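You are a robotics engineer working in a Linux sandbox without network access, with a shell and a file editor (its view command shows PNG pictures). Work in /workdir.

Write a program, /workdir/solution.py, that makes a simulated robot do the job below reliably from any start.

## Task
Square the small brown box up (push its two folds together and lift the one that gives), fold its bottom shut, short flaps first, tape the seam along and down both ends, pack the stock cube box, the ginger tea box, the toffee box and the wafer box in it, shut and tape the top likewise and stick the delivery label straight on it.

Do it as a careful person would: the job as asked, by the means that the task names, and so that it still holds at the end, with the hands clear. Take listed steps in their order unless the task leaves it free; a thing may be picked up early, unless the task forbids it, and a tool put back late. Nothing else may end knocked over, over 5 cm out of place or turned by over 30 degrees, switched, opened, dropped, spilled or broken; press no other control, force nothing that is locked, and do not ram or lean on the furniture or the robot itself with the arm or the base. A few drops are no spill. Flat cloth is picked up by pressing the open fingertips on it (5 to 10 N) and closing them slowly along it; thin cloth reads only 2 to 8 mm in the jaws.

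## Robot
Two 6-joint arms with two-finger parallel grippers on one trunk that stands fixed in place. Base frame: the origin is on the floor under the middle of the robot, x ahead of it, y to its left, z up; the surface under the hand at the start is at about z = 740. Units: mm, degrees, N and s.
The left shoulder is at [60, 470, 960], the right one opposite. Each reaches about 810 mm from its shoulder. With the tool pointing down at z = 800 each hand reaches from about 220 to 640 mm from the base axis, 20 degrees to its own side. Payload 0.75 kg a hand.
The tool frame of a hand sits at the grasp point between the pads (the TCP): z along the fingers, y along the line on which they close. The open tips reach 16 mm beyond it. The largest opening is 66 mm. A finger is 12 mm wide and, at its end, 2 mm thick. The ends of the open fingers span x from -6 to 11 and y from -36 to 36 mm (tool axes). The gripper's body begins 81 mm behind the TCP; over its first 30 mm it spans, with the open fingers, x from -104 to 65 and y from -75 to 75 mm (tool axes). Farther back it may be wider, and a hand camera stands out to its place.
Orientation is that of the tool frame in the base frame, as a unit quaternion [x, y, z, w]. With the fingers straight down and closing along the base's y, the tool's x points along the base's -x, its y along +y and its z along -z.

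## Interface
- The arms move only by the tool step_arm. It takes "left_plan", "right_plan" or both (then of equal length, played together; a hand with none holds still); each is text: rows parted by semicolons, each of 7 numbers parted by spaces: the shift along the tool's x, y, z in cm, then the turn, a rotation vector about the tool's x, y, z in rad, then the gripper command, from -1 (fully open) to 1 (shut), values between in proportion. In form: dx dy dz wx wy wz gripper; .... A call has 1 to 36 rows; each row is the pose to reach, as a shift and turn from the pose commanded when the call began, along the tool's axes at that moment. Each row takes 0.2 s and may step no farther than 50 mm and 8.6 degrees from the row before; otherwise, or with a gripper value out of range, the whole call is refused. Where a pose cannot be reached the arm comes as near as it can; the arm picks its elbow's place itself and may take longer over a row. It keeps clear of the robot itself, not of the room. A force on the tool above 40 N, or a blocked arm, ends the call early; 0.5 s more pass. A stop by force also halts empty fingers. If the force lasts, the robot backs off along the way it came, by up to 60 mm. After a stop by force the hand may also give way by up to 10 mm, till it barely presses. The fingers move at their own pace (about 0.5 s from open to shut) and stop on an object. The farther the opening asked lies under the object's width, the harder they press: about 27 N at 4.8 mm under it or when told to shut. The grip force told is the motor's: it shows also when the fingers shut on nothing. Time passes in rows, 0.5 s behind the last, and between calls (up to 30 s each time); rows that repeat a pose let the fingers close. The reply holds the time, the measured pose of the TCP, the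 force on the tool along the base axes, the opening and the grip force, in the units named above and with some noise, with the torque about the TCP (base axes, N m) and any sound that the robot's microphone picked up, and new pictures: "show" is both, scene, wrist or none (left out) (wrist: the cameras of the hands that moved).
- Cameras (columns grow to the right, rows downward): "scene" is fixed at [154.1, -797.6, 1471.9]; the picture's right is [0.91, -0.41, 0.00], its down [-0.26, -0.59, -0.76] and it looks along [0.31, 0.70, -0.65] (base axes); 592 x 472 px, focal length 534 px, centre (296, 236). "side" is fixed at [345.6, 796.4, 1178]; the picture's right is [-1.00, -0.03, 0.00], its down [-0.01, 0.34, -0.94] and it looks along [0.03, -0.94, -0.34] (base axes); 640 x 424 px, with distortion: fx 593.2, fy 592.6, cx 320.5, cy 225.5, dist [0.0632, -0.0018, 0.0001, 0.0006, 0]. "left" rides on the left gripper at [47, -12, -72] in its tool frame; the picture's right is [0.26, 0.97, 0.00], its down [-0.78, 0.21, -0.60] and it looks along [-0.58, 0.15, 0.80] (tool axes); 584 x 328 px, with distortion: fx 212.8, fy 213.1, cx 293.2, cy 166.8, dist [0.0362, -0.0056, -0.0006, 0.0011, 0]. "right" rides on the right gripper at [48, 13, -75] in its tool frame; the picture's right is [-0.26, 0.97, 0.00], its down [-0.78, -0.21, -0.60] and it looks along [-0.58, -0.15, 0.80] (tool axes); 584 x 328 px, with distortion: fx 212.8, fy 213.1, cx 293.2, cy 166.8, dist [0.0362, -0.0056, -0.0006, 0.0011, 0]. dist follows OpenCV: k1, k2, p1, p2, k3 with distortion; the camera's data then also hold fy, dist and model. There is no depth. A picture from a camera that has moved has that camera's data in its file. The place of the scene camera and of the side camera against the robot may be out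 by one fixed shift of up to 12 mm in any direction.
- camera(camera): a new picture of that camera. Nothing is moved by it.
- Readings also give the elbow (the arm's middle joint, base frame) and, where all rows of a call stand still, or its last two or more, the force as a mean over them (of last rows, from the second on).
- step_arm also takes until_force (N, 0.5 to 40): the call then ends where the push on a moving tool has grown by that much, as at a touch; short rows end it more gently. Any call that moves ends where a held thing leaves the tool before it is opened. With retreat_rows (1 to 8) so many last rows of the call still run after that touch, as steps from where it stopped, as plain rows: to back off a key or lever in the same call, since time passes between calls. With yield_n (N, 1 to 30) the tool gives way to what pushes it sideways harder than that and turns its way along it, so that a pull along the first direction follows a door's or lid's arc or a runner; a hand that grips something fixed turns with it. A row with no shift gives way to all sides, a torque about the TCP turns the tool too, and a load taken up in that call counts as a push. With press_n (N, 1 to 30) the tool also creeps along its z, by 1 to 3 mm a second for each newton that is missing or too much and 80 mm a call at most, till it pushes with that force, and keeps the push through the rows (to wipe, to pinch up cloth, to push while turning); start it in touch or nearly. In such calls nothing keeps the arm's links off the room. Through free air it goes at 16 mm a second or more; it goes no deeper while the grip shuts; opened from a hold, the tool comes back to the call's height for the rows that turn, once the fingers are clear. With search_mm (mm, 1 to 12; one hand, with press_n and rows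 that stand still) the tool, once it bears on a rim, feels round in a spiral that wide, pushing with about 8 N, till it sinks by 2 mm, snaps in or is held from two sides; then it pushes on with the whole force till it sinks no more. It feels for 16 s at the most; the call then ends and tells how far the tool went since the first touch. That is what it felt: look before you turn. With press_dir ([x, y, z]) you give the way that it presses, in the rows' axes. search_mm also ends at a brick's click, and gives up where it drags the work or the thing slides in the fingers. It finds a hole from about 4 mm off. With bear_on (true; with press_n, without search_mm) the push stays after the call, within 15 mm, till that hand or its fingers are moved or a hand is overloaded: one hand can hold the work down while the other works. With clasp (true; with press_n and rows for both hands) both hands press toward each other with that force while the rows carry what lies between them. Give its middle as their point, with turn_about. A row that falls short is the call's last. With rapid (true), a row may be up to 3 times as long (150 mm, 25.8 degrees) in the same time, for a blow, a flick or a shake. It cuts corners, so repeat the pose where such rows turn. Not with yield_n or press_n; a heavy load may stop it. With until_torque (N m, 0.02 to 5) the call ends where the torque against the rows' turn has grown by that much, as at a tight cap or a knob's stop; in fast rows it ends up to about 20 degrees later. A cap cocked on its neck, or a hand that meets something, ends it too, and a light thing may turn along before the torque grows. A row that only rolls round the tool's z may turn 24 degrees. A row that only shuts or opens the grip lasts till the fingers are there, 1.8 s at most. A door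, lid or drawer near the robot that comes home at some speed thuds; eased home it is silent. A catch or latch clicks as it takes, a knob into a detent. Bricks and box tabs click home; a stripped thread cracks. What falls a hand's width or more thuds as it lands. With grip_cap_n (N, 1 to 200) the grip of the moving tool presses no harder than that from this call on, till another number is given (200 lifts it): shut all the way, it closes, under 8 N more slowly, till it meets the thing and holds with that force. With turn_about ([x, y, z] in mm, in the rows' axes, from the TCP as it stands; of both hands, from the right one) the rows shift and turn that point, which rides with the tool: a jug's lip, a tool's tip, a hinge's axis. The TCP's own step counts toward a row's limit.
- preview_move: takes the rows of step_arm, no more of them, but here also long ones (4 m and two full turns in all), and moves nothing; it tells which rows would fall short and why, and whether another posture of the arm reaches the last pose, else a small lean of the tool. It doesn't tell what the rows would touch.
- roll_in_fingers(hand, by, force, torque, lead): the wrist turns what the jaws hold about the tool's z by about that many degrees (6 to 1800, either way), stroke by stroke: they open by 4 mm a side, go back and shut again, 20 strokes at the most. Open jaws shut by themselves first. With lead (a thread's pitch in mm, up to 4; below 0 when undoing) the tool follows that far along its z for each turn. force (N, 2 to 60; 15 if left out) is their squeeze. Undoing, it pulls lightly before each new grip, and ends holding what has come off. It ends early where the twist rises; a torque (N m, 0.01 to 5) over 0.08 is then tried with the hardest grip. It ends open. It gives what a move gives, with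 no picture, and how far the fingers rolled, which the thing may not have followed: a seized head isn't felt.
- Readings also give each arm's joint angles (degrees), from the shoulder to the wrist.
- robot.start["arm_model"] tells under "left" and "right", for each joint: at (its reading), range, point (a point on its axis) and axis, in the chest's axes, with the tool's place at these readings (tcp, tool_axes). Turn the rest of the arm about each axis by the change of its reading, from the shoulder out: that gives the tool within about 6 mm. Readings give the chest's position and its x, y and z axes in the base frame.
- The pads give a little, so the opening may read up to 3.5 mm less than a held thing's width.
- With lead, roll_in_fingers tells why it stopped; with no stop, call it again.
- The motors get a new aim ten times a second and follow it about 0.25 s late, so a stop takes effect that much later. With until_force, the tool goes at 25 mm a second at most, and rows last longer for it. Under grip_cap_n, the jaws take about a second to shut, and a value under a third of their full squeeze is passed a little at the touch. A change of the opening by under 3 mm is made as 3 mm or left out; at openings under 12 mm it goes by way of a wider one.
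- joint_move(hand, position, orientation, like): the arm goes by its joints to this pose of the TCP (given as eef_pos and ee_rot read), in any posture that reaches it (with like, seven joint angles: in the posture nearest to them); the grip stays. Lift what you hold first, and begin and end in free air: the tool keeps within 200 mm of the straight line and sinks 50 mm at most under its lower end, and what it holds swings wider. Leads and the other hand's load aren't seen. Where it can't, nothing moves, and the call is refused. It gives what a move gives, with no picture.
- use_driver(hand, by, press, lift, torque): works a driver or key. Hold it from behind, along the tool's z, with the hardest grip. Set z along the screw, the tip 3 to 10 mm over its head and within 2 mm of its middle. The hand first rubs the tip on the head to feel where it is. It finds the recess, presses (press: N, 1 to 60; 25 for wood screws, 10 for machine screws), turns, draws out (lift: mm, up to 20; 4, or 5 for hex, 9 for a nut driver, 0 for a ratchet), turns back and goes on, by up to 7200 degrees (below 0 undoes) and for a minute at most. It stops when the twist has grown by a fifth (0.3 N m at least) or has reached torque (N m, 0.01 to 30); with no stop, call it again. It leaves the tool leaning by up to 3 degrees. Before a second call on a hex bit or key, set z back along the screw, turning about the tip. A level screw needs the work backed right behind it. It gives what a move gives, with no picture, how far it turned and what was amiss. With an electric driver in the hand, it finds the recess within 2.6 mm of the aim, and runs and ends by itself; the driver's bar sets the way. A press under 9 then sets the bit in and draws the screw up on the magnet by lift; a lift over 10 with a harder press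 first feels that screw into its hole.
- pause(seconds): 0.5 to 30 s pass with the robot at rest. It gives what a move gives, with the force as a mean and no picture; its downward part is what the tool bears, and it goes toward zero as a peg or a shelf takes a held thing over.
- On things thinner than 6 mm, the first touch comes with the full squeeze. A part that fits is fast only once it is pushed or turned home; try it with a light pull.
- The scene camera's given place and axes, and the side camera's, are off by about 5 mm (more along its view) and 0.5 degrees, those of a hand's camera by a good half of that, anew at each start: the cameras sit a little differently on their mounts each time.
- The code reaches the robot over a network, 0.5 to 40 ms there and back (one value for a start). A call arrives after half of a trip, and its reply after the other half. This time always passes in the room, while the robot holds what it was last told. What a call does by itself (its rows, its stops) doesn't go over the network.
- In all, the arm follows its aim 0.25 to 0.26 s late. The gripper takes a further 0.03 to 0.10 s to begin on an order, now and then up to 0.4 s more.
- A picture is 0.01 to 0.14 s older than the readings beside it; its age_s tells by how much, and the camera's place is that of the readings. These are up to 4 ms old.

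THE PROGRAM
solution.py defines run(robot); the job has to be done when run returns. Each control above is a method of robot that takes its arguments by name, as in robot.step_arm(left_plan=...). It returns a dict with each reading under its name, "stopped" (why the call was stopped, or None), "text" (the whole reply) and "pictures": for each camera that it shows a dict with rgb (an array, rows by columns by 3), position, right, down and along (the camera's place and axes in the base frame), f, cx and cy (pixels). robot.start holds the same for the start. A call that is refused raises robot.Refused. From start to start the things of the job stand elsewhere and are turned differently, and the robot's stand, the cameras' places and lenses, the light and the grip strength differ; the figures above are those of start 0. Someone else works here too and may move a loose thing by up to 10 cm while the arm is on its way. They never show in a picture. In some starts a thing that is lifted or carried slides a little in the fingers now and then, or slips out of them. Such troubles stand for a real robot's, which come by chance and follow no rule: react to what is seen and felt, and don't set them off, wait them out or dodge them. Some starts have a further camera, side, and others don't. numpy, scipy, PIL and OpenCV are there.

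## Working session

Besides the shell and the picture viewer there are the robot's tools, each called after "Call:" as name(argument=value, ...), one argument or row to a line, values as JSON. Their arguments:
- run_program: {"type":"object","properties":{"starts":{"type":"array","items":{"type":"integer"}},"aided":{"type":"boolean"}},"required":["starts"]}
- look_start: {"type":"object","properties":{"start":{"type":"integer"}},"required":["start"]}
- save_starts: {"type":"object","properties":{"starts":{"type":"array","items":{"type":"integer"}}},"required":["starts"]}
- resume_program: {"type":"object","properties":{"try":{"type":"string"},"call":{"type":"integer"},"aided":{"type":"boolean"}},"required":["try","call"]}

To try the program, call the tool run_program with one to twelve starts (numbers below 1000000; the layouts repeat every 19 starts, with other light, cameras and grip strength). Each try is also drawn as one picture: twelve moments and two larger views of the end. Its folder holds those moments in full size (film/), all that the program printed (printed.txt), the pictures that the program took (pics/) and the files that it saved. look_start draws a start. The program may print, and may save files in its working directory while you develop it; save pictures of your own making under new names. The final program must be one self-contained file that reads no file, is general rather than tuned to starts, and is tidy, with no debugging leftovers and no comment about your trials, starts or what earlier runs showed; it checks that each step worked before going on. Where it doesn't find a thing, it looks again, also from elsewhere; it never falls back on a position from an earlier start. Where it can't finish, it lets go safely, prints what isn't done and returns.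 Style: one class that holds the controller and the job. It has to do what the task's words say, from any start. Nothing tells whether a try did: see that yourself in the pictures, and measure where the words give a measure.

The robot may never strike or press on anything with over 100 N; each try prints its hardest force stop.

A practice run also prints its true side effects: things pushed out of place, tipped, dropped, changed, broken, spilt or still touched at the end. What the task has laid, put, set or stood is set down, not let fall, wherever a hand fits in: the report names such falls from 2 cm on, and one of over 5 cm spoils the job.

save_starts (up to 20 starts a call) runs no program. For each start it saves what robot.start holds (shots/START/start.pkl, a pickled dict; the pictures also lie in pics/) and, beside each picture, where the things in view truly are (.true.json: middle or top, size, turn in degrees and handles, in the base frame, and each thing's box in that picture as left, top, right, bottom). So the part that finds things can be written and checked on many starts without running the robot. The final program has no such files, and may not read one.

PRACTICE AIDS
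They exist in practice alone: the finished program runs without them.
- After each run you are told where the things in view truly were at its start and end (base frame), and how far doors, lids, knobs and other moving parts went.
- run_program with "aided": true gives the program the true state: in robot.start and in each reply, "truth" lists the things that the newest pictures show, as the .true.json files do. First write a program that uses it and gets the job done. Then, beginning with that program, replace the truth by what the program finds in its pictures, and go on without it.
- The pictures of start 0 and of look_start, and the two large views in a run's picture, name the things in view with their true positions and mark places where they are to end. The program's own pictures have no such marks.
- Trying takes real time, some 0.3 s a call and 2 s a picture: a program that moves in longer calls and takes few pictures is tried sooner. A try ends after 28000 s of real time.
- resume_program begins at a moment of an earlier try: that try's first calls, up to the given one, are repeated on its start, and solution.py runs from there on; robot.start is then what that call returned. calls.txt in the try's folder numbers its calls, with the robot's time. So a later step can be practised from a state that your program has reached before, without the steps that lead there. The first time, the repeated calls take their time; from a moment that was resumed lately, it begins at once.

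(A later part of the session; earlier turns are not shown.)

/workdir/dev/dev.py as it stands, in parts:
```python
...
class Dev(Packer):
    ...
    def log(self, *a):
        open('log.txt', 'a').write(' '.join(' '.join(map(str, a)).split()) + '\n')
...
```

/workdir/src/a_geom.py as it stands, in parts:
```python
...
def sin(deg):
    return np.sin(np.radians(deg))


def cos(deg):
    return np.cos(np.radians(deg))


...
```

```bash
cd /workdir && cat > tools/holds.py <<'EOF'
import glob,re,sys,numpy as np
for d in sorted(sum([glob.glob('runs/'+a+'*') for a in sys.argv[1:]],[])):
    try: L=open(d+'/log.txt').read().split('\n')
    except: continue
    out=[];ang={};k=0;seq=[]
    for l in L:
        m=re.match(r'SAW (inverted|upright) \[([^]]*)\] error \[([^]]*)\]',l)
        if m: st=m[1][0]; x=np.array(m[2].split(),float); seq=[]
        for a,v in re.findall(r' ([lrfb][bt]f) (-?\d+)',l): ang[a]=int(v)
        m=re.match(r'(\d+) \S*fold_in/move\S* t=\d+ \| ([LR]) \[([^]]*)\] e\[([^]]*)\] F\[([^]]*)\]',l)
        if m:
            n,f,lf=('rbf','lbf','fbf') if st=='i' else ('ltf','rtf','ftf')
            p=np.array(m[3].split(),float); a=np.radians(x[2])
            seq.append((m[2],ang.get(n),ang.get(f),ang.get(lf),int(m[4].split()[2]),round((p[:2]-x[:2])@[np.cos(a),np.sin(a)]),round(p[2]-(866.3 if st=='i' else 792.5))))
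            if ''.join(s[0] for s in seq)=='RRLLRL': out.append('%s x%d z%d n%s f%s > %s e%d > %s e%d'%(st,seq[1][5],seq[1][6],seq[1][1],seq[1][2],seq[3][3],seq[3][4],seq[5][3],seq[5][4]))
    if out: print(d[5:].replace('start',''),'; '.join(out[:4]))
EOF
python3 tools/holds.py 04 05 06 07
```

```text
060_27 i x14 z47 n87 f95 > 37 e9 > 86 e8; u x16 z56 n84 f85 > -6 e23 > 6 e52
060_30 i x14 z46 n88 f92 > 39 e9 > 88 e8
060_7 i x13 z46 n93 f94 > 44 e4 > 90 e7
061_7 i x14 z50 n85 f90 > 43 e5 > 89 e6
062_7 i x14 z46 n90 f94 > 44 e4 > 89 e7
063_13 i x16 z55 n74 f85 > 15 e23 > 15 e72
063_17 i x14 z47 n84 f90 > 41 e7 > 89 e8
063_27 i x14 z46 n88 f95 > 38 e9 > 88 e7
063_30 i x14 z46 n87 f92 > 37 e11 > 88 e9
063_35 i x14 z46 n94 f98 > 35 e11 > 87 e7
063_7 i x16 z54 n83 f85 > 32 e14 > 88 e7
065_7 i x13 z44 n91 f98 > 39 e9 > 54 e10
067_7 i x13 z43 n92 f98 > 37 e10 > 52 e12
068_7 i x12 z43 n92 f98 > 37 e10 > 53 e10
075_27 i x12 z44 n92 f99 > 39 e9 > 54 e8
075_30 i x11 z43 n91 f97 > 37 e11 > 50 e14; u x17 z50 n84 f87 > 29 e18 > 42 e21
075_7 i x12 z43 n91 f97 > 38 e10 > 51 e12; u x12 z42 n94 f96 > 35 e12 > 50 e13
078_21 i x13 z43 n93 f98 > 37 e10 > 52 e11
078_22 i x13 z47 n82 f92 > 27 e19 > 33 e29; i x12 z46 n90 f93 > 38 e11 > 50 e13
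078_25 i x13 z43 n94 f99 > 34 e13 > 49 e14; u x13 z42 n91 f97 > 36 e10 > 50 e12
078_28 i x12 z43 n92 f100 > 36 e11 > 50 e13
078_29 i x11 z42 n96 f100 > 31 e14 > 48 e14
078_32 i x14 z45 n77 f97 > 22 e19 > 22 e32; i x14 z46 n88 f94 > 33 e12 > 43 e18; u x13 z48 n82 f92 > 23 e19 > 27 e30; u x15 z46 n84 f92 > 32 e13 > 46 e16
078_36 i x14 z46 n59 f95 > 9 e25 > 9 e38; i x16 z46 n60 f95 > 10 e24 > 10 e39; i x16 z48 n58 f90 > 9 e25 > 9 e39; i x16 z46 n59 f93 > 9 e23 > 9 e38
```

```bash
cd /workdir && ls && wc src/*.py
```

```text
dev
exp
lg
lt
mk.sh
mk2.sh
pics
runs
shots
solution.py
sq
src
src_old
start0
tools
trs
view
   212   1211   7833 src/a_geom.py
    43    294   1850 src/b_box.py
    97    644   5202 src/b_see.py
   100    712   5128 src/b_things.py
   212   1951  11494 src/b_ways.py
   363   2381  19095 src/c_ctrl.py
   114    888   7517 src/d_look.py
   137    990   8571 src/e_find.py
   117    664   6093 src/f_carry.py
   583   3637  32591 src/g_job.py
     4      3     43 src/z_run.py
  1982  13375 105417 total
```

```bash
cd /workdir && cat src/g_job.py
```

```text
    # -------------------------------------------------------------- making the box

    def box(self):
        return box_pose(self.stance, self.known[self.stance])

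    def crease(self, flap):
        return hinge(flap, 0, self.known[self.stance][3])

    def squaring(self, x, ignore=()):
        """Both hands' ways for squaring a flat carton that lies at x, and their merit."""
        ignore = (*ignore, 'box', 'table')
        stops = [(heel / 3 + abs(slant - 30) / 2, heel, slant, side) for heel in (0, 10) for slant in (30, 24, 36, 16) for side in (1, -1)]
        stop, left = self.choose('left', partial(squaring_stop, x), stops, ignore, 0)
        lifts = [(abs(y) / 10, (5.5, 4, 7)[self.setbacks % 3], y, side) for y in (0, -35, 35) for side in (1, -1)]
        lift, right = self.choose('right', partial(squaring_lift, x), lifts, ignore, OPEN)
        return {'left': stop, 'right': lift}, min(left, right)

    def standing(self, x, ignore=()):
        options = [(abs(along) / 5 + abs(abs(slant) - 20) / 8, along, slant, side)
                   for along in (0, -25, 25) for slant in (-30, -15, 0, 15, 22, 30, 37) for side in (1, -1)]
        return self.choose('right', partial(standing_up, x, box_pose('inverted', self.bench - CREEP)), options, (*ignore, 'box'), 50)

    def turning(self, x, filling, ignore=()):
        def script(hand, turn, rolls):
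            return turning_over(hand, box_pose('inverted', x), box_pose('upright', filling), turn, rolls[hand])
        options = [(abs(left - 100) / 8 + right / 3, turn, dict(left=left, right=right))
                   for turn in (1, -1) for left in (100, 75, 125, 150) for right in (0, 12)]
        return self.choose_both(script, options, (0, OPEN), ignore)

    def sliding(self, stance, x, place, ignore=()):
        def script(hand, along, pitches):
            return clasping(hand, box_pose(stance, x), box_pose(stance, place), 36 if stance == 'upright' else -30, along,
                            pitches[hand])
        options = [(abs(along) / 10 + (left + right - 18) / 4, along, dict(left=left, right=right))
                   for along in (0, -30, -60) for left in (9, 28) for right in (9, 28, 42)]
        return self.choose_both(script, options, (OPEN, OPEN), ignore)

    def closing(self, B, crease, ignore=()):
        options = [((turn - 38) / 1.5, side, turn) for side in (1, -1) for turn in (38, 46, 54)]
        return self.choose('left', partial(holding_long, B, crease), options, ('box', *ignore), OPEN)

    def course(self, stance, x, grip, ignore=()):
        """The tool's way when it tapes a box that stands at x, and its merit."""
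        way = [taping(box_pose(stance, x), *step) @ grip for steps in taping_steps(stance, grip).values() for step in steps]
        return way, self.rate('right', way, ('box', 'tape gun', *ignore), 22, *gun_load(grip))[0]

    def choose_places(self):
        """Chooses where the box is shut and where it is filled."""
        def for_filling(x):
            yield min(2 * gap(footprint(x), fixed), (x[0] - self.table[0]) / 2 - 25)
            yield self.turning(x, x, GOODS)[1] + 14

        def for_shutting(x):
            yield 2 * min(gap(footprint(x), fixed), gap(footprint(x - CREEP), fixed))
            yield (x[0] - self.table[0]) / 2 - 27
            yield self.course('upright', x, gun_grip(11), GOODS)[1] + 11
            yield self.course('inverted', x, gun_grip(11), GOODS)[1] + 11
            yield self.closing(box_pose('upright', x), hinge(LEFT), GOODS)[1] + 8
            yield self.sliding('upright', self.filling, x, GOODS)[1] + 12
            yield self.sliding('inverted', x, self.filling, GOODS)[1] + 12
        fixed = self.obstacles(('box', 'stand', 'shoulders', *GOODS))
        shifts = [(np.linalg.norm(shift) / 8, FILLING + shift) for shift in itertools.product((0, -15, 15, 30), range(0, 91, 15), (0, 6, -6))]
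        (self.filling,), _ = self.best(shifts, lambda x: least(for_filling(x)))
        shifts = [(np.linalg.norm(np.multiply(shift, [1, .7, 2])) / 10, BENCH + shift)
                  for shift in itertools.product((0, 10, -10, 20, 30), (0, -20, -40, -60, 20), (0, -3, -6, 3))]
        (self.bench,), _ = self.best(shifts, lambda x: least(for_shutting(x)))

    def choose_drag(self):
        """Where to press on the flat carton and how to draw it so that it can be squared and stood up."""
        def merits(along, pull):
            x = dragged(flat, along, pull)
            yield 3 * (apply(lying(x), [[-140, -127, 0], [180, -127, 0]])[:, 0].min() - STAND - 8 * pull.any())
            if pull.any():
                yield 3 * (gap(flat_solids(x)[0], fixed) - min(room, 20)) + 30
                yield 3 * (x[0] - min(flat[0], self.table[0] + 105)) + 30
            yield self.standing(squared(x), GOODS)[1] + 6
            yield self.squaring(x, GOODS)[1] + (2 if pull.any() else 8)
        fixed, flat = self.obstacles(('box', 'stand', 'shoulders', *GOODS)), self.known['flat']
        room = gap(flat_solids(flat)[0], fixed)
        drags = [(4 + far / 20, along, rot(UP, toward) @ EX * far)
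                 for along in (-130, 0, 130) for far in (40, 70, 100) for toward in range(0, 360, 45)]
        return self.best([(0, 0, 0 * EX)] + drags, lambda *o: least(merits(*o)))[0]

    def make_room(self, place):
        """Moves the goods that the box or the left hand would hit, if the carton is squared at this place."""
        def free(name, x, margin):
            solid, = goods_solids(name, x)
            return gap(solid, areas) > margin and all((block_distance(c, solid) - r).min() > margin for c, r in lanes)
        areas = [footprint(self.bench - CREEP, 10), footprint(self.filling, 45)]
        areas += flat_solids(place) if np.abs(place - self.known['flat']).max() > 1 else []
        ways = [ways['left'] for ways, _ in (self.squaring(place), self.sliding('upright', self.filling, self.bench, GOODS),
                                             *[self.turning(x, self.filling, GOODS) for x in (self.bench, self.filling)])]
        paths = [self.rate('left', way, ('box', 'table', *GOODS), 0)[1] for way in ways]
        lanes = [self.balls('left', path, 0) for path in paths if path is not None]
        for name in sorted(GOODS, key=lambda name: -self.known[name][1]):
            if not free(name, self.known[name], 9):
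                if not any(self.shift_goods(name, [x for x in self.free_spots(name) if free(name, x, m)]) for m in (22, 12)):
                    raise Trouble('there is no free spot for the %s' % name)

    def lay_out(self):
        """Clears the work place, and draws the flat carton to where both hands get at it."""
        self.choose_places()
        for _ in range(4):
            flat = self.see('right', 'flat')
            along, pull = self.choose_drag()
            self.make_room(dragged(flat, along, pull))
            if not pull.any():
                return
            way, _ = self.choose('right', partial(dragging, flat, along, pull), [(0, 0), (0, 60), (0, -60)], ('box', 'table'), 0)
            self.opening['right'] = 0
            self.reach('right', way, ('box', 'table'))
            self.move({'right': way[1]}, mm=12)
            self.move({'right': [shifted(way[2], -self.bear('right', 11) * UP), way[3]]}, mm=6)

    def square(self):
        self.lay_out()
        ways, _ = self.squaring(self.see('right', 'flat'))
        (stop, lift), inward = ways.values(), -lying(self.known['flat'])[:3, 0]
        self.together(ways, (0, OPEN), ('box', 'table'))
        if not self.unmoved('right', 'flat'):
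            raise Trouble('the box has been moved')
        self.both(ways, 1, 1, 8)
        for harder in range(0, 21, 3):
            self.move({'right': shifted(lift[2], harder * inward)}, mm=3)
            if np.dot(self.reading['right_contact_force'], inward + UP / 3) < -13:
                break
        self.move({'right': [shifted(T, harder * share * inward) for T, share in zip(lift[3:7], (1, 1, .7, .3))]}, mm=4)
        self.move({'right': lift[7:9]}, mm=8)
        self.move({'left': stop[2:5], 'right': lift[8:11]}, mm=6)
        self.move({'right': lift[11]}, mm=5)
        if self.pressing('right', -UP) < 2:
            raise Trouble('the fold has not risen')
        self.move({'left': stop[5:]}, mm=15)
        self.move({'right': lift[12:]}, mm=8)
        self.note('tube', squared(self.known['flat']))
        tube, views = self.see('right', 'tube'), [self.picture('right')]
        flat = self.search(views, flat_model, [self.known['flat']], [20, 20, 10])
        if abs(tube[3]) > 30 or self.cover(views, flat_model(flat)) > self.cover(views, THINGS['tube']['model'](tube)):
            self.note('flat', flat)
            raise Trouble('the box has sprung back')

    def stand_up(self):
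        """Stands the tube on its top flaps, so that its bottom is up."""
        way, _ = self.standing(self.known['tube'])
        self.opening['right'] = OPEN
        self.park('left')
        self.reach('right', way, ('box',))
        self.move({'right': way[1]}, mm=12)
        if not 1 < self.jaws('right', 0) < 12:
            self.jaws('right', OPEN)
            raise Trouble('the fingers missed the flap')
        self.move({'right': way[2:6]}, mm=12, deg=4)
        self.jaws('right', 50)
        self.move({'right': way[6]})
        self.note('inverted', np.r_[self.bench - CREEP, .7 * self.known['tube'][3], np.zeros(4)])
        self.see('right', 'inverted')

    def turn_over(self):
        if self.turning(self.see('right', 'inverted'), self.filling)[1] < 3:
            self.slide(self.filling)
        ways, _ = self.turning(self.known['inverted'], self.filling)
        self.together(ways, (0, OPEN))
        self.both(ways, 1, 1, 12)
        self.settle(*SIDE)
        for first, last, mm in ((2, 2, 4), (3, 16, 12), (17, 17, 5), (18, 19, 8)):
            self.both(ways, first, last, mm)
        self.note('inverted', np.r_[self.filling, self.known['inverted'][3:]])
        if self.taped(0, looks=1):
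            raise Trouble('the box has not turned over')
        self.note('upright', np.r_[self.filling, np.zeros(5)])

    def clasp(self, place):
        ways, merit = self.sliding(self.stance, self.known[self.stance], place)
        if merit > WORST:
            self.together(ways, (OPEN, OPEN))
            self.both(ways, 1, 1, 12)
            self.settle(*SIDE)
            self.both(ways, 2, 2, 4)
            self.both(ways, 3, 6, 7)
            self.note(self.stance, np.r_[place, self.known[self.stance][3:]])
        return merit > WORST

    def tow(self, far):
        x, options = self.known[self.stance], [(abs(slant) / 4, slant, side) for slant in (0, 15, -15) for side in (1, -1)]
        way, merit = self.choose('right', partial(towing, self.box(), hinge(RIGHT, x[4 + RIGHT], x[3]), far), options, ('box',), 50)
        if merit > WORST:
            self.opening['right'] = 50
            self.reach('right', way, ('box',))
            self.move({'right': way[1]}, mm=12)
            self.jaws('right', 0)
            self.move({'right': way[2]}, mm=6)
            self.jaws('right', 50)
            self.move({'right': way[3]})
            self.note(self.stance, np.r_[apply(lying(x), far * EX)[:2], x[2:]])
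        return merit > WORST

    def slide(self, place, within=18):
        """Brings the standing box to a place between both hands. They hardly take it along its seam: that way it is towed."""
        for _ in range(3):
            x = self.known[self.stance]
            ahead, aside = (place - x[:3])[:2] @ lying(x)[:2, :2]
            in_line = max(abs(aside), 2.5 * abs(x[2] - place[2])) < within
            if in_line and abs(ahead) < within:
                return
            if not (self.tow(ahead) if in_line and x[4 + RIGHT] < 20 else self.clasp(place)):
                return
            self.see('right', self.stance)

    def bend_long_flaps(self, script, rest):
        ways, _ = self.choose_both(lambda hand, along: script(hand, self.box(), along), [(0, 0), (8, -25), (16, -50)], (OPEN, OPEN))
        self.together(ways, (OPEN, OPEN))
        self.both(ways, 1, 99, 7)
        self.note_flaps({LEFT: rest, RIGHT: rest})
        self.see('right', 'upright')

    # -------------------------------------------------------------- packing

    def next_goods(self):
        """The first of the goods still to be packed that lies, or can be laid, where the right hand can take it."""
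        for name in GOODS:
            if name not in self.packed.values():
                if self.handy(name, self.known[name]) > GOOD or \
                        self.shift_goods(name, [x for x in self.free_spots(name) if self.handy(name, x) > GOOD]):
                    return name
        raise Trouble('the right hand cannot get at the goods')

    def pack(self):
        def way_in(row, tilt, turn):
            end = packing(self.box(), half, column, row, tilt) @ pose(R=rot(UP, turn)) @ grip
            return [shifted(end, self.box()[:3, :3] @ [-x * column, -y * row, z]) for x, y, z in ((10, 25, 200), (2, 2, 35), (0, 0, 2))]
        if self.see('right', 'upright')[[4 + LEFT, 4 + RIGHT]].mean() > -10:
            self.bend_long_flaps(spreading, -25)
        name = self.next_goods()
        grip = self.lift_goods('right', name, PACKING_GRIPS)
        half = goods_solids(name, self.known[name])[0][1]
        column = 1 if GOODS[name][1][2] > 35 else -1
        options = [(abs(tilt - 15) / 2 - row, row, tilt, turn) for row in (1, -1) if (column, row) not in self.packed
                   for tilt in (12, 15, 18, 21) for turn in (0, 180)]
        opening = min(2 * half[1] + 9, OPEN)
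        (row, *rest), _ = self.best(options, lambda *o: self.rate('right', way_in(*o), ('table',), opening)[0])
        self.put('right', way_in(row, *rest), opening, 'upright')
        middle = self.known['upright'][:2]
        if not self.spot([self.picture('right')], name, middle - [110, 75], middle + [110, 75], [0]):
            raise Trouble('the %s is not in the box' % name)
        self.packed[column, row] = name

    # -------------------------------------------------------------- shutting and taping

    def fold(self, flap, along):
        script = partial(folding, self.box(), self.crease(flap), along, flap in (NEAR, FAR))
        options = [(abs(slant) / 2, side, slant) for side in (1, -1) for slant in (0, 8, -8, 16, -16)]
        way, _ = self.choose('right', script, options, ('box',), 0)
        self.opening['right'] = 0
        self.reach('right', way, ('box',))
        self.move({'right': way[1]}, mm=15)
        self.move({'right': way[2:]}, mm=7)
        return way

    def note_flaps(self, angles):
        self.note(self.stance, with_flaps(self.known[self.stance], angles))

    def fold_in(self):
        """Folds the short upper flaps, and the left one over them so that it keeps them down."""
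        lowest = self.known[self.stance][[4 + LEFT, 4 + RIGHT]].min()
        if lowest < -12:
            self.bend_long_flaps(partial(raising, start=lowest), 5)
< truncated lines 268-315 >
...                                     for angle in (45, 90)):
            raise Trouble('the long flaps are not down')

    def see_gun(self):
        """Finds how the gun sits between the jaws: roughly by its colours, then by its edges."""
        def gun(s):
            return shifted(about([2, 0, 4], UP, s[4]) @ about([2, 0, 4], EY, s[0]), s[1:4]) @ inv(gun_grip(11))

        def misfit(s, width):
            pixels = project(view, self.mount['right'], apply(gun(s), GUN_EDGES))
            misses = map_coordinates(to_edge, pixels.T[::-1], order=1, cval=1.3 * width)
            return ((s / [20, 3, 2, 3, 1.5]) ** 2).sum() - np.exp(-(misses / width) ** 2).sum()
        view = self.picture('right')
        slopes = [cv2.Sobel(1000 * view['logs'], -1, *axis).astype(np.int16) for axis in ((1, 0), (0, 1))]
        to_edge = cv2.distanceTransform(255 - cv2.Canny(*slopes, 110, 260, L2gradient=True), cv2.DIST_L2, 0)
        rough = self.search([view], lambda s: gun_model(self.at('right') @ gun(s)),
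                            [np.r_[a, 2, 0, 0, 1] for a in range(-42, 31, 6)], [3, 3, 2, 0, 0])
        fits = [rough + [a, x + a / 2, y, z + a, 0] for a in range(-8, 9, 2) for x, y, z in itertools.product((-2, 0, 2), repeat=3)]
        for width, count in ((5, 14), (3, 8), (1.7, 4)):
            fits = sorted(fits, key=partial(misfit, width=width))[:count]
            fits = [minimize(misfit, s, width, options=dict(eps=.03, maxiter=25)).x for s in fits]
        found = min(fits, key=partial(misfit, width=1.7))
        self.grip = inv(gun((found if misfit(found, 1.7) < -.3 * len(GUN_EDGES) else rough) * [1, 1, 1, 1, 0]))

    def find_gun(self):
        """Finds the gun, and draws it over the table if it has fallen or lies where it cannot be taken for taping."""
        def merit(x):
            return self.rate('right', descent(lying(x, GUN_HEIGHT) @ gun_grip(15)), ('tape gun', 'table'), 44)[0]
        x = self.see('right', 'tape gun')
        if 'tape gun' not in self.dropped:
            shifts = [(11 + ahead / 20 + turn / 3, x + [ahead, 0, turn]) for ahead in (0, 30) for turn in (0, 9, 16)]
            (self.gun_home,), _ = self.best([(0, x)] + shifts, merit)
        if np.abs(x - self.gun_home).max() > 9:
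            self.take('right', 'tape gun', lambda turn: gun_drawing(self.known['tape gun'], self.gun_home, turn),
                      [(0, 180), (3, 0)], 22, 44, 100)
            self.move({'right': self.holding['right'][1][3]}, mm=6, deg=3)
            self.known['tape gun'] = self.gun_home
            self.put_back('right')
        self.dropped.discard('tape gun')

    def take_gun(self):
        """Brings the gun to the far end of the box, and tells whether it sits well enough in the hand to tape with."""
        course = partial(self.course, self.stance, self.known[self.stance])
        self.find_gun()
        costs = {slant: 38 - slant - course(gun_grip(slant))[1] for slant in (15, 11, 7)}
        options = [(cost + abs(aside - 76) / 10 - turn / 8 + nearer / 15, slant, aside, turn, nearer)
                   for slant, cost in costs.items() for aside in (76, 60) for turn in (0, -20, -40) for nearer in (0, 50, 100)]
        self.take('right', 'tape gun', lambda *o: gun_picking(self.known['tape gun'], *o), options, 22, 44, 100)
        G = lying(self.known['tape gun'], GUN_HEIGHT)
        self.grip = inv(G) @ self.aim('right') @ pose((inv(self.aim('right')) @ self.at('right'))[:3, 3] * [1, 0, 1])
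        self.held['right'], self.load['right'] = gun_load(self.grip)
        self.move({'right': self.holding['right'][1][3:]}, mm=8, deg=3)
        self.reach('right', course(self.grip)[0], ('box',))
        self.see_gun()
        return any(path[0, 4] * self.wanted['right'][4] > 0 and self.ease(path) > 3 for path in self.ways('right', course(self.grip)[0]))

    def roll(self, steps, mm=6, pried=0):
        """Takes the gun through some steps, and gives what was heard: tape rips as it is laid, and snaps as it is cut."""
        grip, self.heard = about(self.grip[:3, 3], UP, pried) @ self.grip, ''
        self.move({'right': [taping(self.box(), *step) @ grip for step in steps]}, mm=mm, deg=3)
        return self.heard

    def pried(self, width):
        """The degrees by which the gun has given way, from how far it pries the jaws open beyond this width."""
        return np.clip(4.7 * (self.reading['right_width'] - width), 0, 18)

    def roll_on(self, steps, width):
        """Feels for an end of the box with the roller and rolls along it, again and harder if the tape does not take."""
        before, (x, *first), (_, *last) = steps
        end = np.sign(x)
        for harder in (0, 3, 6):
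            taken = 'rip' in self.roll([before, (x - end * harder, *first)], 4, -end * self.pried(width))
            pried = -end * self.pried(width)
            gun = self.at('right') @ inv(self.grip) @ about(self.grip[:3, 3], UP, -pried)
            wall, _, z = apply(inv(self.box()) @ gun, ROLLER)
            aim = wall - end * (11 + harder)
            if 'rip' in self.roll([(aim, z + 5, *first[1:]), (aim, *last)], 4, pried) and taken or harder == 6:
                return
            self.roll([(before[0] + 5 * end, *last), (before[0] + 5 * end, *first)], 8, pried)

    def cut(self, steps, width):
        return any('snap' in self.roll([(x + deeper, *rest) for x, *rest in steps], 6, self.pried(width)) for deeper in (0, 4, 8))

    def tape(self):
        """Runs the gun up the far end, along the seam and down the near end, and cuts the tape there."""
        for _ in range(2):
            if self.take_gun():
                break
            self.put_back('right')
        else:
            raise Trouble('the tape gun keeps slipping')
        steps, width = taping_steps(self.stance, self.grip), self.reading['right_width']
        self.roll(steps['come'], mm=10)
        self.roll_on(steps['up'], width)
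        self.roll(steps['over'])
        self.see_gun()
        steps = taping_steps(self.stance, self.grip)
        self.roll(steps['start'])
        aside, _ = self.choose('left', partial(holding_aside, self.aim('left'), self.box()),
                               [(turn / 2, turn) for turn in range(0, 33, 8)], ('box',))
        self.move({'left': aside[1:]}, mm=10)
        self.roll(steps['along'])
        self.roll(steps['round'])
        self.see_gun()
        self.roll_on(steps['down'], width)
        cut = self.cut(steps['cut'], width)
        self.roll(steps['off'], mm=10)
        self.move({'left': [aside[2], back(aside[2], 100)]})
        self.busy.clear()
        self.put_back('right')
        if not cut:
            raise Trouble('the tape was not cut')

    def taped(self, end, looks=3):
        """Whether there is tape down the far (1) or the near end (-1), or along the seam (0). In one look, glare may hide it."""
        B = self.box()
        points = np.linspace([113.5 * end, 0, 43], [113.5 * end, 0, 21], 6) if end else np.linspace([-95, 0, TOP], [95, 0, TOP], 20)
        places = self.viewpoints('right', apply(B, points.mean(0)), (180, 280), (30, 55) if end else (10, 45), ('box',),
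                                 heading(-end * B[:3, 0]) + np.array([-35, 35]) if end else (0, 360), 22, 1000)
        if not len(places):
            raise Trouble('the tape is not to be seen')
        self.opening['right'], seen, found, tried = OPEN, False, False, []
        for _ in range(looks):
            fresh = [q for q in places if all(np.abs(q - p)[:3].max() > .2 for p in tried)] or places
            tried.append(min(fresh, key=lambda q: np.abs(q - self.wanted['right']).sum()))
            self.travel('right', tried[-1])
            view = self.picture('right')
            pixels = np.array([project(view, self.camera(view), apply(B, points + y * EY)) for y in (-7, 7, -52, 52)]).T[::-1]
            hue = map_coordinates(cv2.blur(view['layers'][0] - view['layers'][1], (3, 3)), pixels, order=1)
            light = np.log(map_coordinates(view['layers'][2], pixels, order=1) + .02)
            visible = map_coordinates(view['colours'] != COLOURS.index('hidden'), pixels, order=0).all(1)
            browner, brighter = (shade[:, :2].min(1) - shade[:, 2:].max(1) for shade in (hue, light))
            self.log('HUE', end, fmt(100 * browner[visible]), fmt(100 * brighter[visible]))
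            seen, found = seen | visible, found | visible & ((browner > .12) | (brighter > .1))
            if found.sum() > .8 * max(seen.sum(), len(points) / 2):
                return True
        return False

    def seal(self):
        folded = self.known[self.stance][4 + RIGHT] > 30
        self.see('right', self.stance, otherwise={LEFT: 45, RIGHT: 45} if folded else None)
        self.shut()
        self.tape()
        if not all(self.taped(end) for end in (1, 0, -1)):
            raise Trouble('the tape has gaps')

    # -------------------------------------------------------------- the label

    def labelling(self):
        """The left hand's ways to peel the label off and to lay it on the box, the label's place there, and their merit."""
        def ways(turn, side, aside):
            grip, place = label_grip(turn, side), self.box() @ pose([0, aside, TOP])
            return peeling(lying(self.known['feeder'], FEEDER_HEIGHT), grip), laying(place, grip), place

        def merit(*option):
            return least(self.rate('left', way, (touched,), 26)[0] for way, touched in zip(ways(*option), ('feeder', 'box')))
        option, found = self.best([(abs(turn + 15) / 5 + aside / 10, turn, side, aside)
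                                   for turn in (0, -15, -25, -35, -45) for side in (1, -1) for aside in (0, 12, 25)], merit)
        return *ways(*option), found

    def peel(self):
        """Takes the label from its feeder; the box makes way if it has to."""
        self.see('left', 'feeder')
        if self.labelling()[3] < GOOD:
            self.see('right', 'upright')
            self.slide(self.filling)
        way = self.labelling()[0]
        self.opening['left'] = 26
        self.reach('left', way, ('feeder',))
        self.settle('left')
        self.move({'left': way[1]}, mm=6)
        self.jaws('left', 0)
        self.move({'left': way[2:]}, mm=6)
        self.pinch = inv(lying(self.known['feeder'], FEEDER_HEIGHT)) @ way[1]

    def label_error(self, place):
        """The label's pose as seen from the place where it should lie."""
        self.note('label', [*place[:2, 3], heading(place[:, 0])])
        return inv(place) @ lying(self.see('right', 'label'), place[2, 3])

    def lay_label(self):
        """Lays the label on the box without letting go of it, and again if it lies askew. Gives its place and the hand's way."""
        self.busy = {'left'}
        for _ in range(3):
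            self.see('right', 'upright')
            places = [(aside / 10, self.box() @ pose([0, aside, TOP])) for aside in (0, 12, 25)]
            (place,), _ = self.best(places, lambda place: self.rate('left', laying(place, self.pinch), ('box',))[0])
            lay, self.held['left'] = laying(place, self.pinch), np.array([[0, 0, 65, 50.]])
            self.reach('left', lay, ('box',))
            self.held['left'] = np.zeros((0, 4))
            if self.unmoved('right', 'upright'):
                self.move({'left': lay[1:3]}, mm=6, deg=3)
                error = self.label_error(place) if self.setbacks < 2 else pose()
                if np.less(apart(error, pose()), (18, 4)).all():
                    return place, lay
                self.move({'left': lay[1::-1]}, mm=8, deg=3)
                self.pinch = inv(error) @ self.pinch
        raise Trouble('the label does not lie straight')

    def label(self):
        if self.pinch is None:
            self.peel()
        place, lay = self.lay_label()
        self.dab(place, [38])
        self.opening['left'], self.pinch = 14, None
        self.move({'left': [lay[3], lay[3]]})
        self.move({'left': lay[4]}, mm=4)
        self.move({'left': lay[5]})
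        self.busy.clear()
        self.move({'right': shifted(self.aim('right'), 35 * UP)})
        self.dab(place, [14, -14, -42])
        self.move({'right': shifted(self.aim('right'), 60 * UP)})
        print('The label lies %.0f mm and %.0f degrees off its place.' % apart(self.label_error(place), pose()))

    def dab(self, place, spots):
        """Presses the label on at some spots along it, and stays on the last."""
        way, _ = self.choose('right', partial(dabbing, place, spots), [(0, 1), (0, -1)], ('box',), 36)
        self.opening['right'] = 36
        self.reach('right', way, ('box',))
        self.move({'right': way[1:]}, mm=6)

    # -------------------------------------------------------------- the whole job

    def let_go(self):
        """Draws both hands back from whatever they touch, and sets down what they hold."""
        self.busy.clear()
        for hand in SIDE:
            width = self.reading[hand + '_width']
            if self.lost(hand):
                name = self.unload(hand)
                self.dropped.add(name)
                self.note(name, np.r_[self.at(hand)[:2, 3], self.known[name][2:]])
                self.jaws(hand, OPEN, grip_cap_n=200)
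            elif hand not in self.holding and width > self.opening[hand] + 1.5:
                self.jaws(hand, min(width + 25, OPEN), grip_cap_n=200)
            ways = [shifted(back(self.at(hand), far), up * UP) for far, up in ((50, 40), (0, 60), (50, 0))]
            ways = [T for T in ways if self.follow(hand, self.wanted[hand], [T], [6]) is not None]
            if ways and self.clearance(hand, self.wanted[hand])[0] < 20:
                self.move({hand: ways[0]}, mm=10)
        for hand in list(self.holding):
            self.put_back(hand)
        for hand in SIDE:
            self.park(hand)

    def steps(self):
        return [('find the things', self.survey), ('square the box', self.square), ('stand it up', self.stand_up),
                ('shut and tape its bottom', self.seal), ('turn it over', self.turn_over),
                *[('pack the %s of the goods' % count, self.pack) for count in ('first', 'second', 'third', 'last')],
                ('shut and tape the top', self.seal), ('stick the label on', self.label), ('clear the hands', self.let_go)]

    def attempt(self, what, step):
        try:
            step()
            return True
        except (Trouble, self.robot.Refused) as trouble:
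            print('Could not %s: %s.' % (what, trouble))
            return False

    def work(self):
        steps = self.steps()
        for k, (what, step) in enumerate(steps):
            for self.setbacks in range(5):
                if self.attempt(what, step):
                    break
                self.attempt('let go', self.let_go) or self.attempt('let go', self.let_go)
            else:
                print('Not done: %s.' % ', '.join(what for what, _ in steps[k:]))
                return
        print('The box is packed, taped and labelled.')
```

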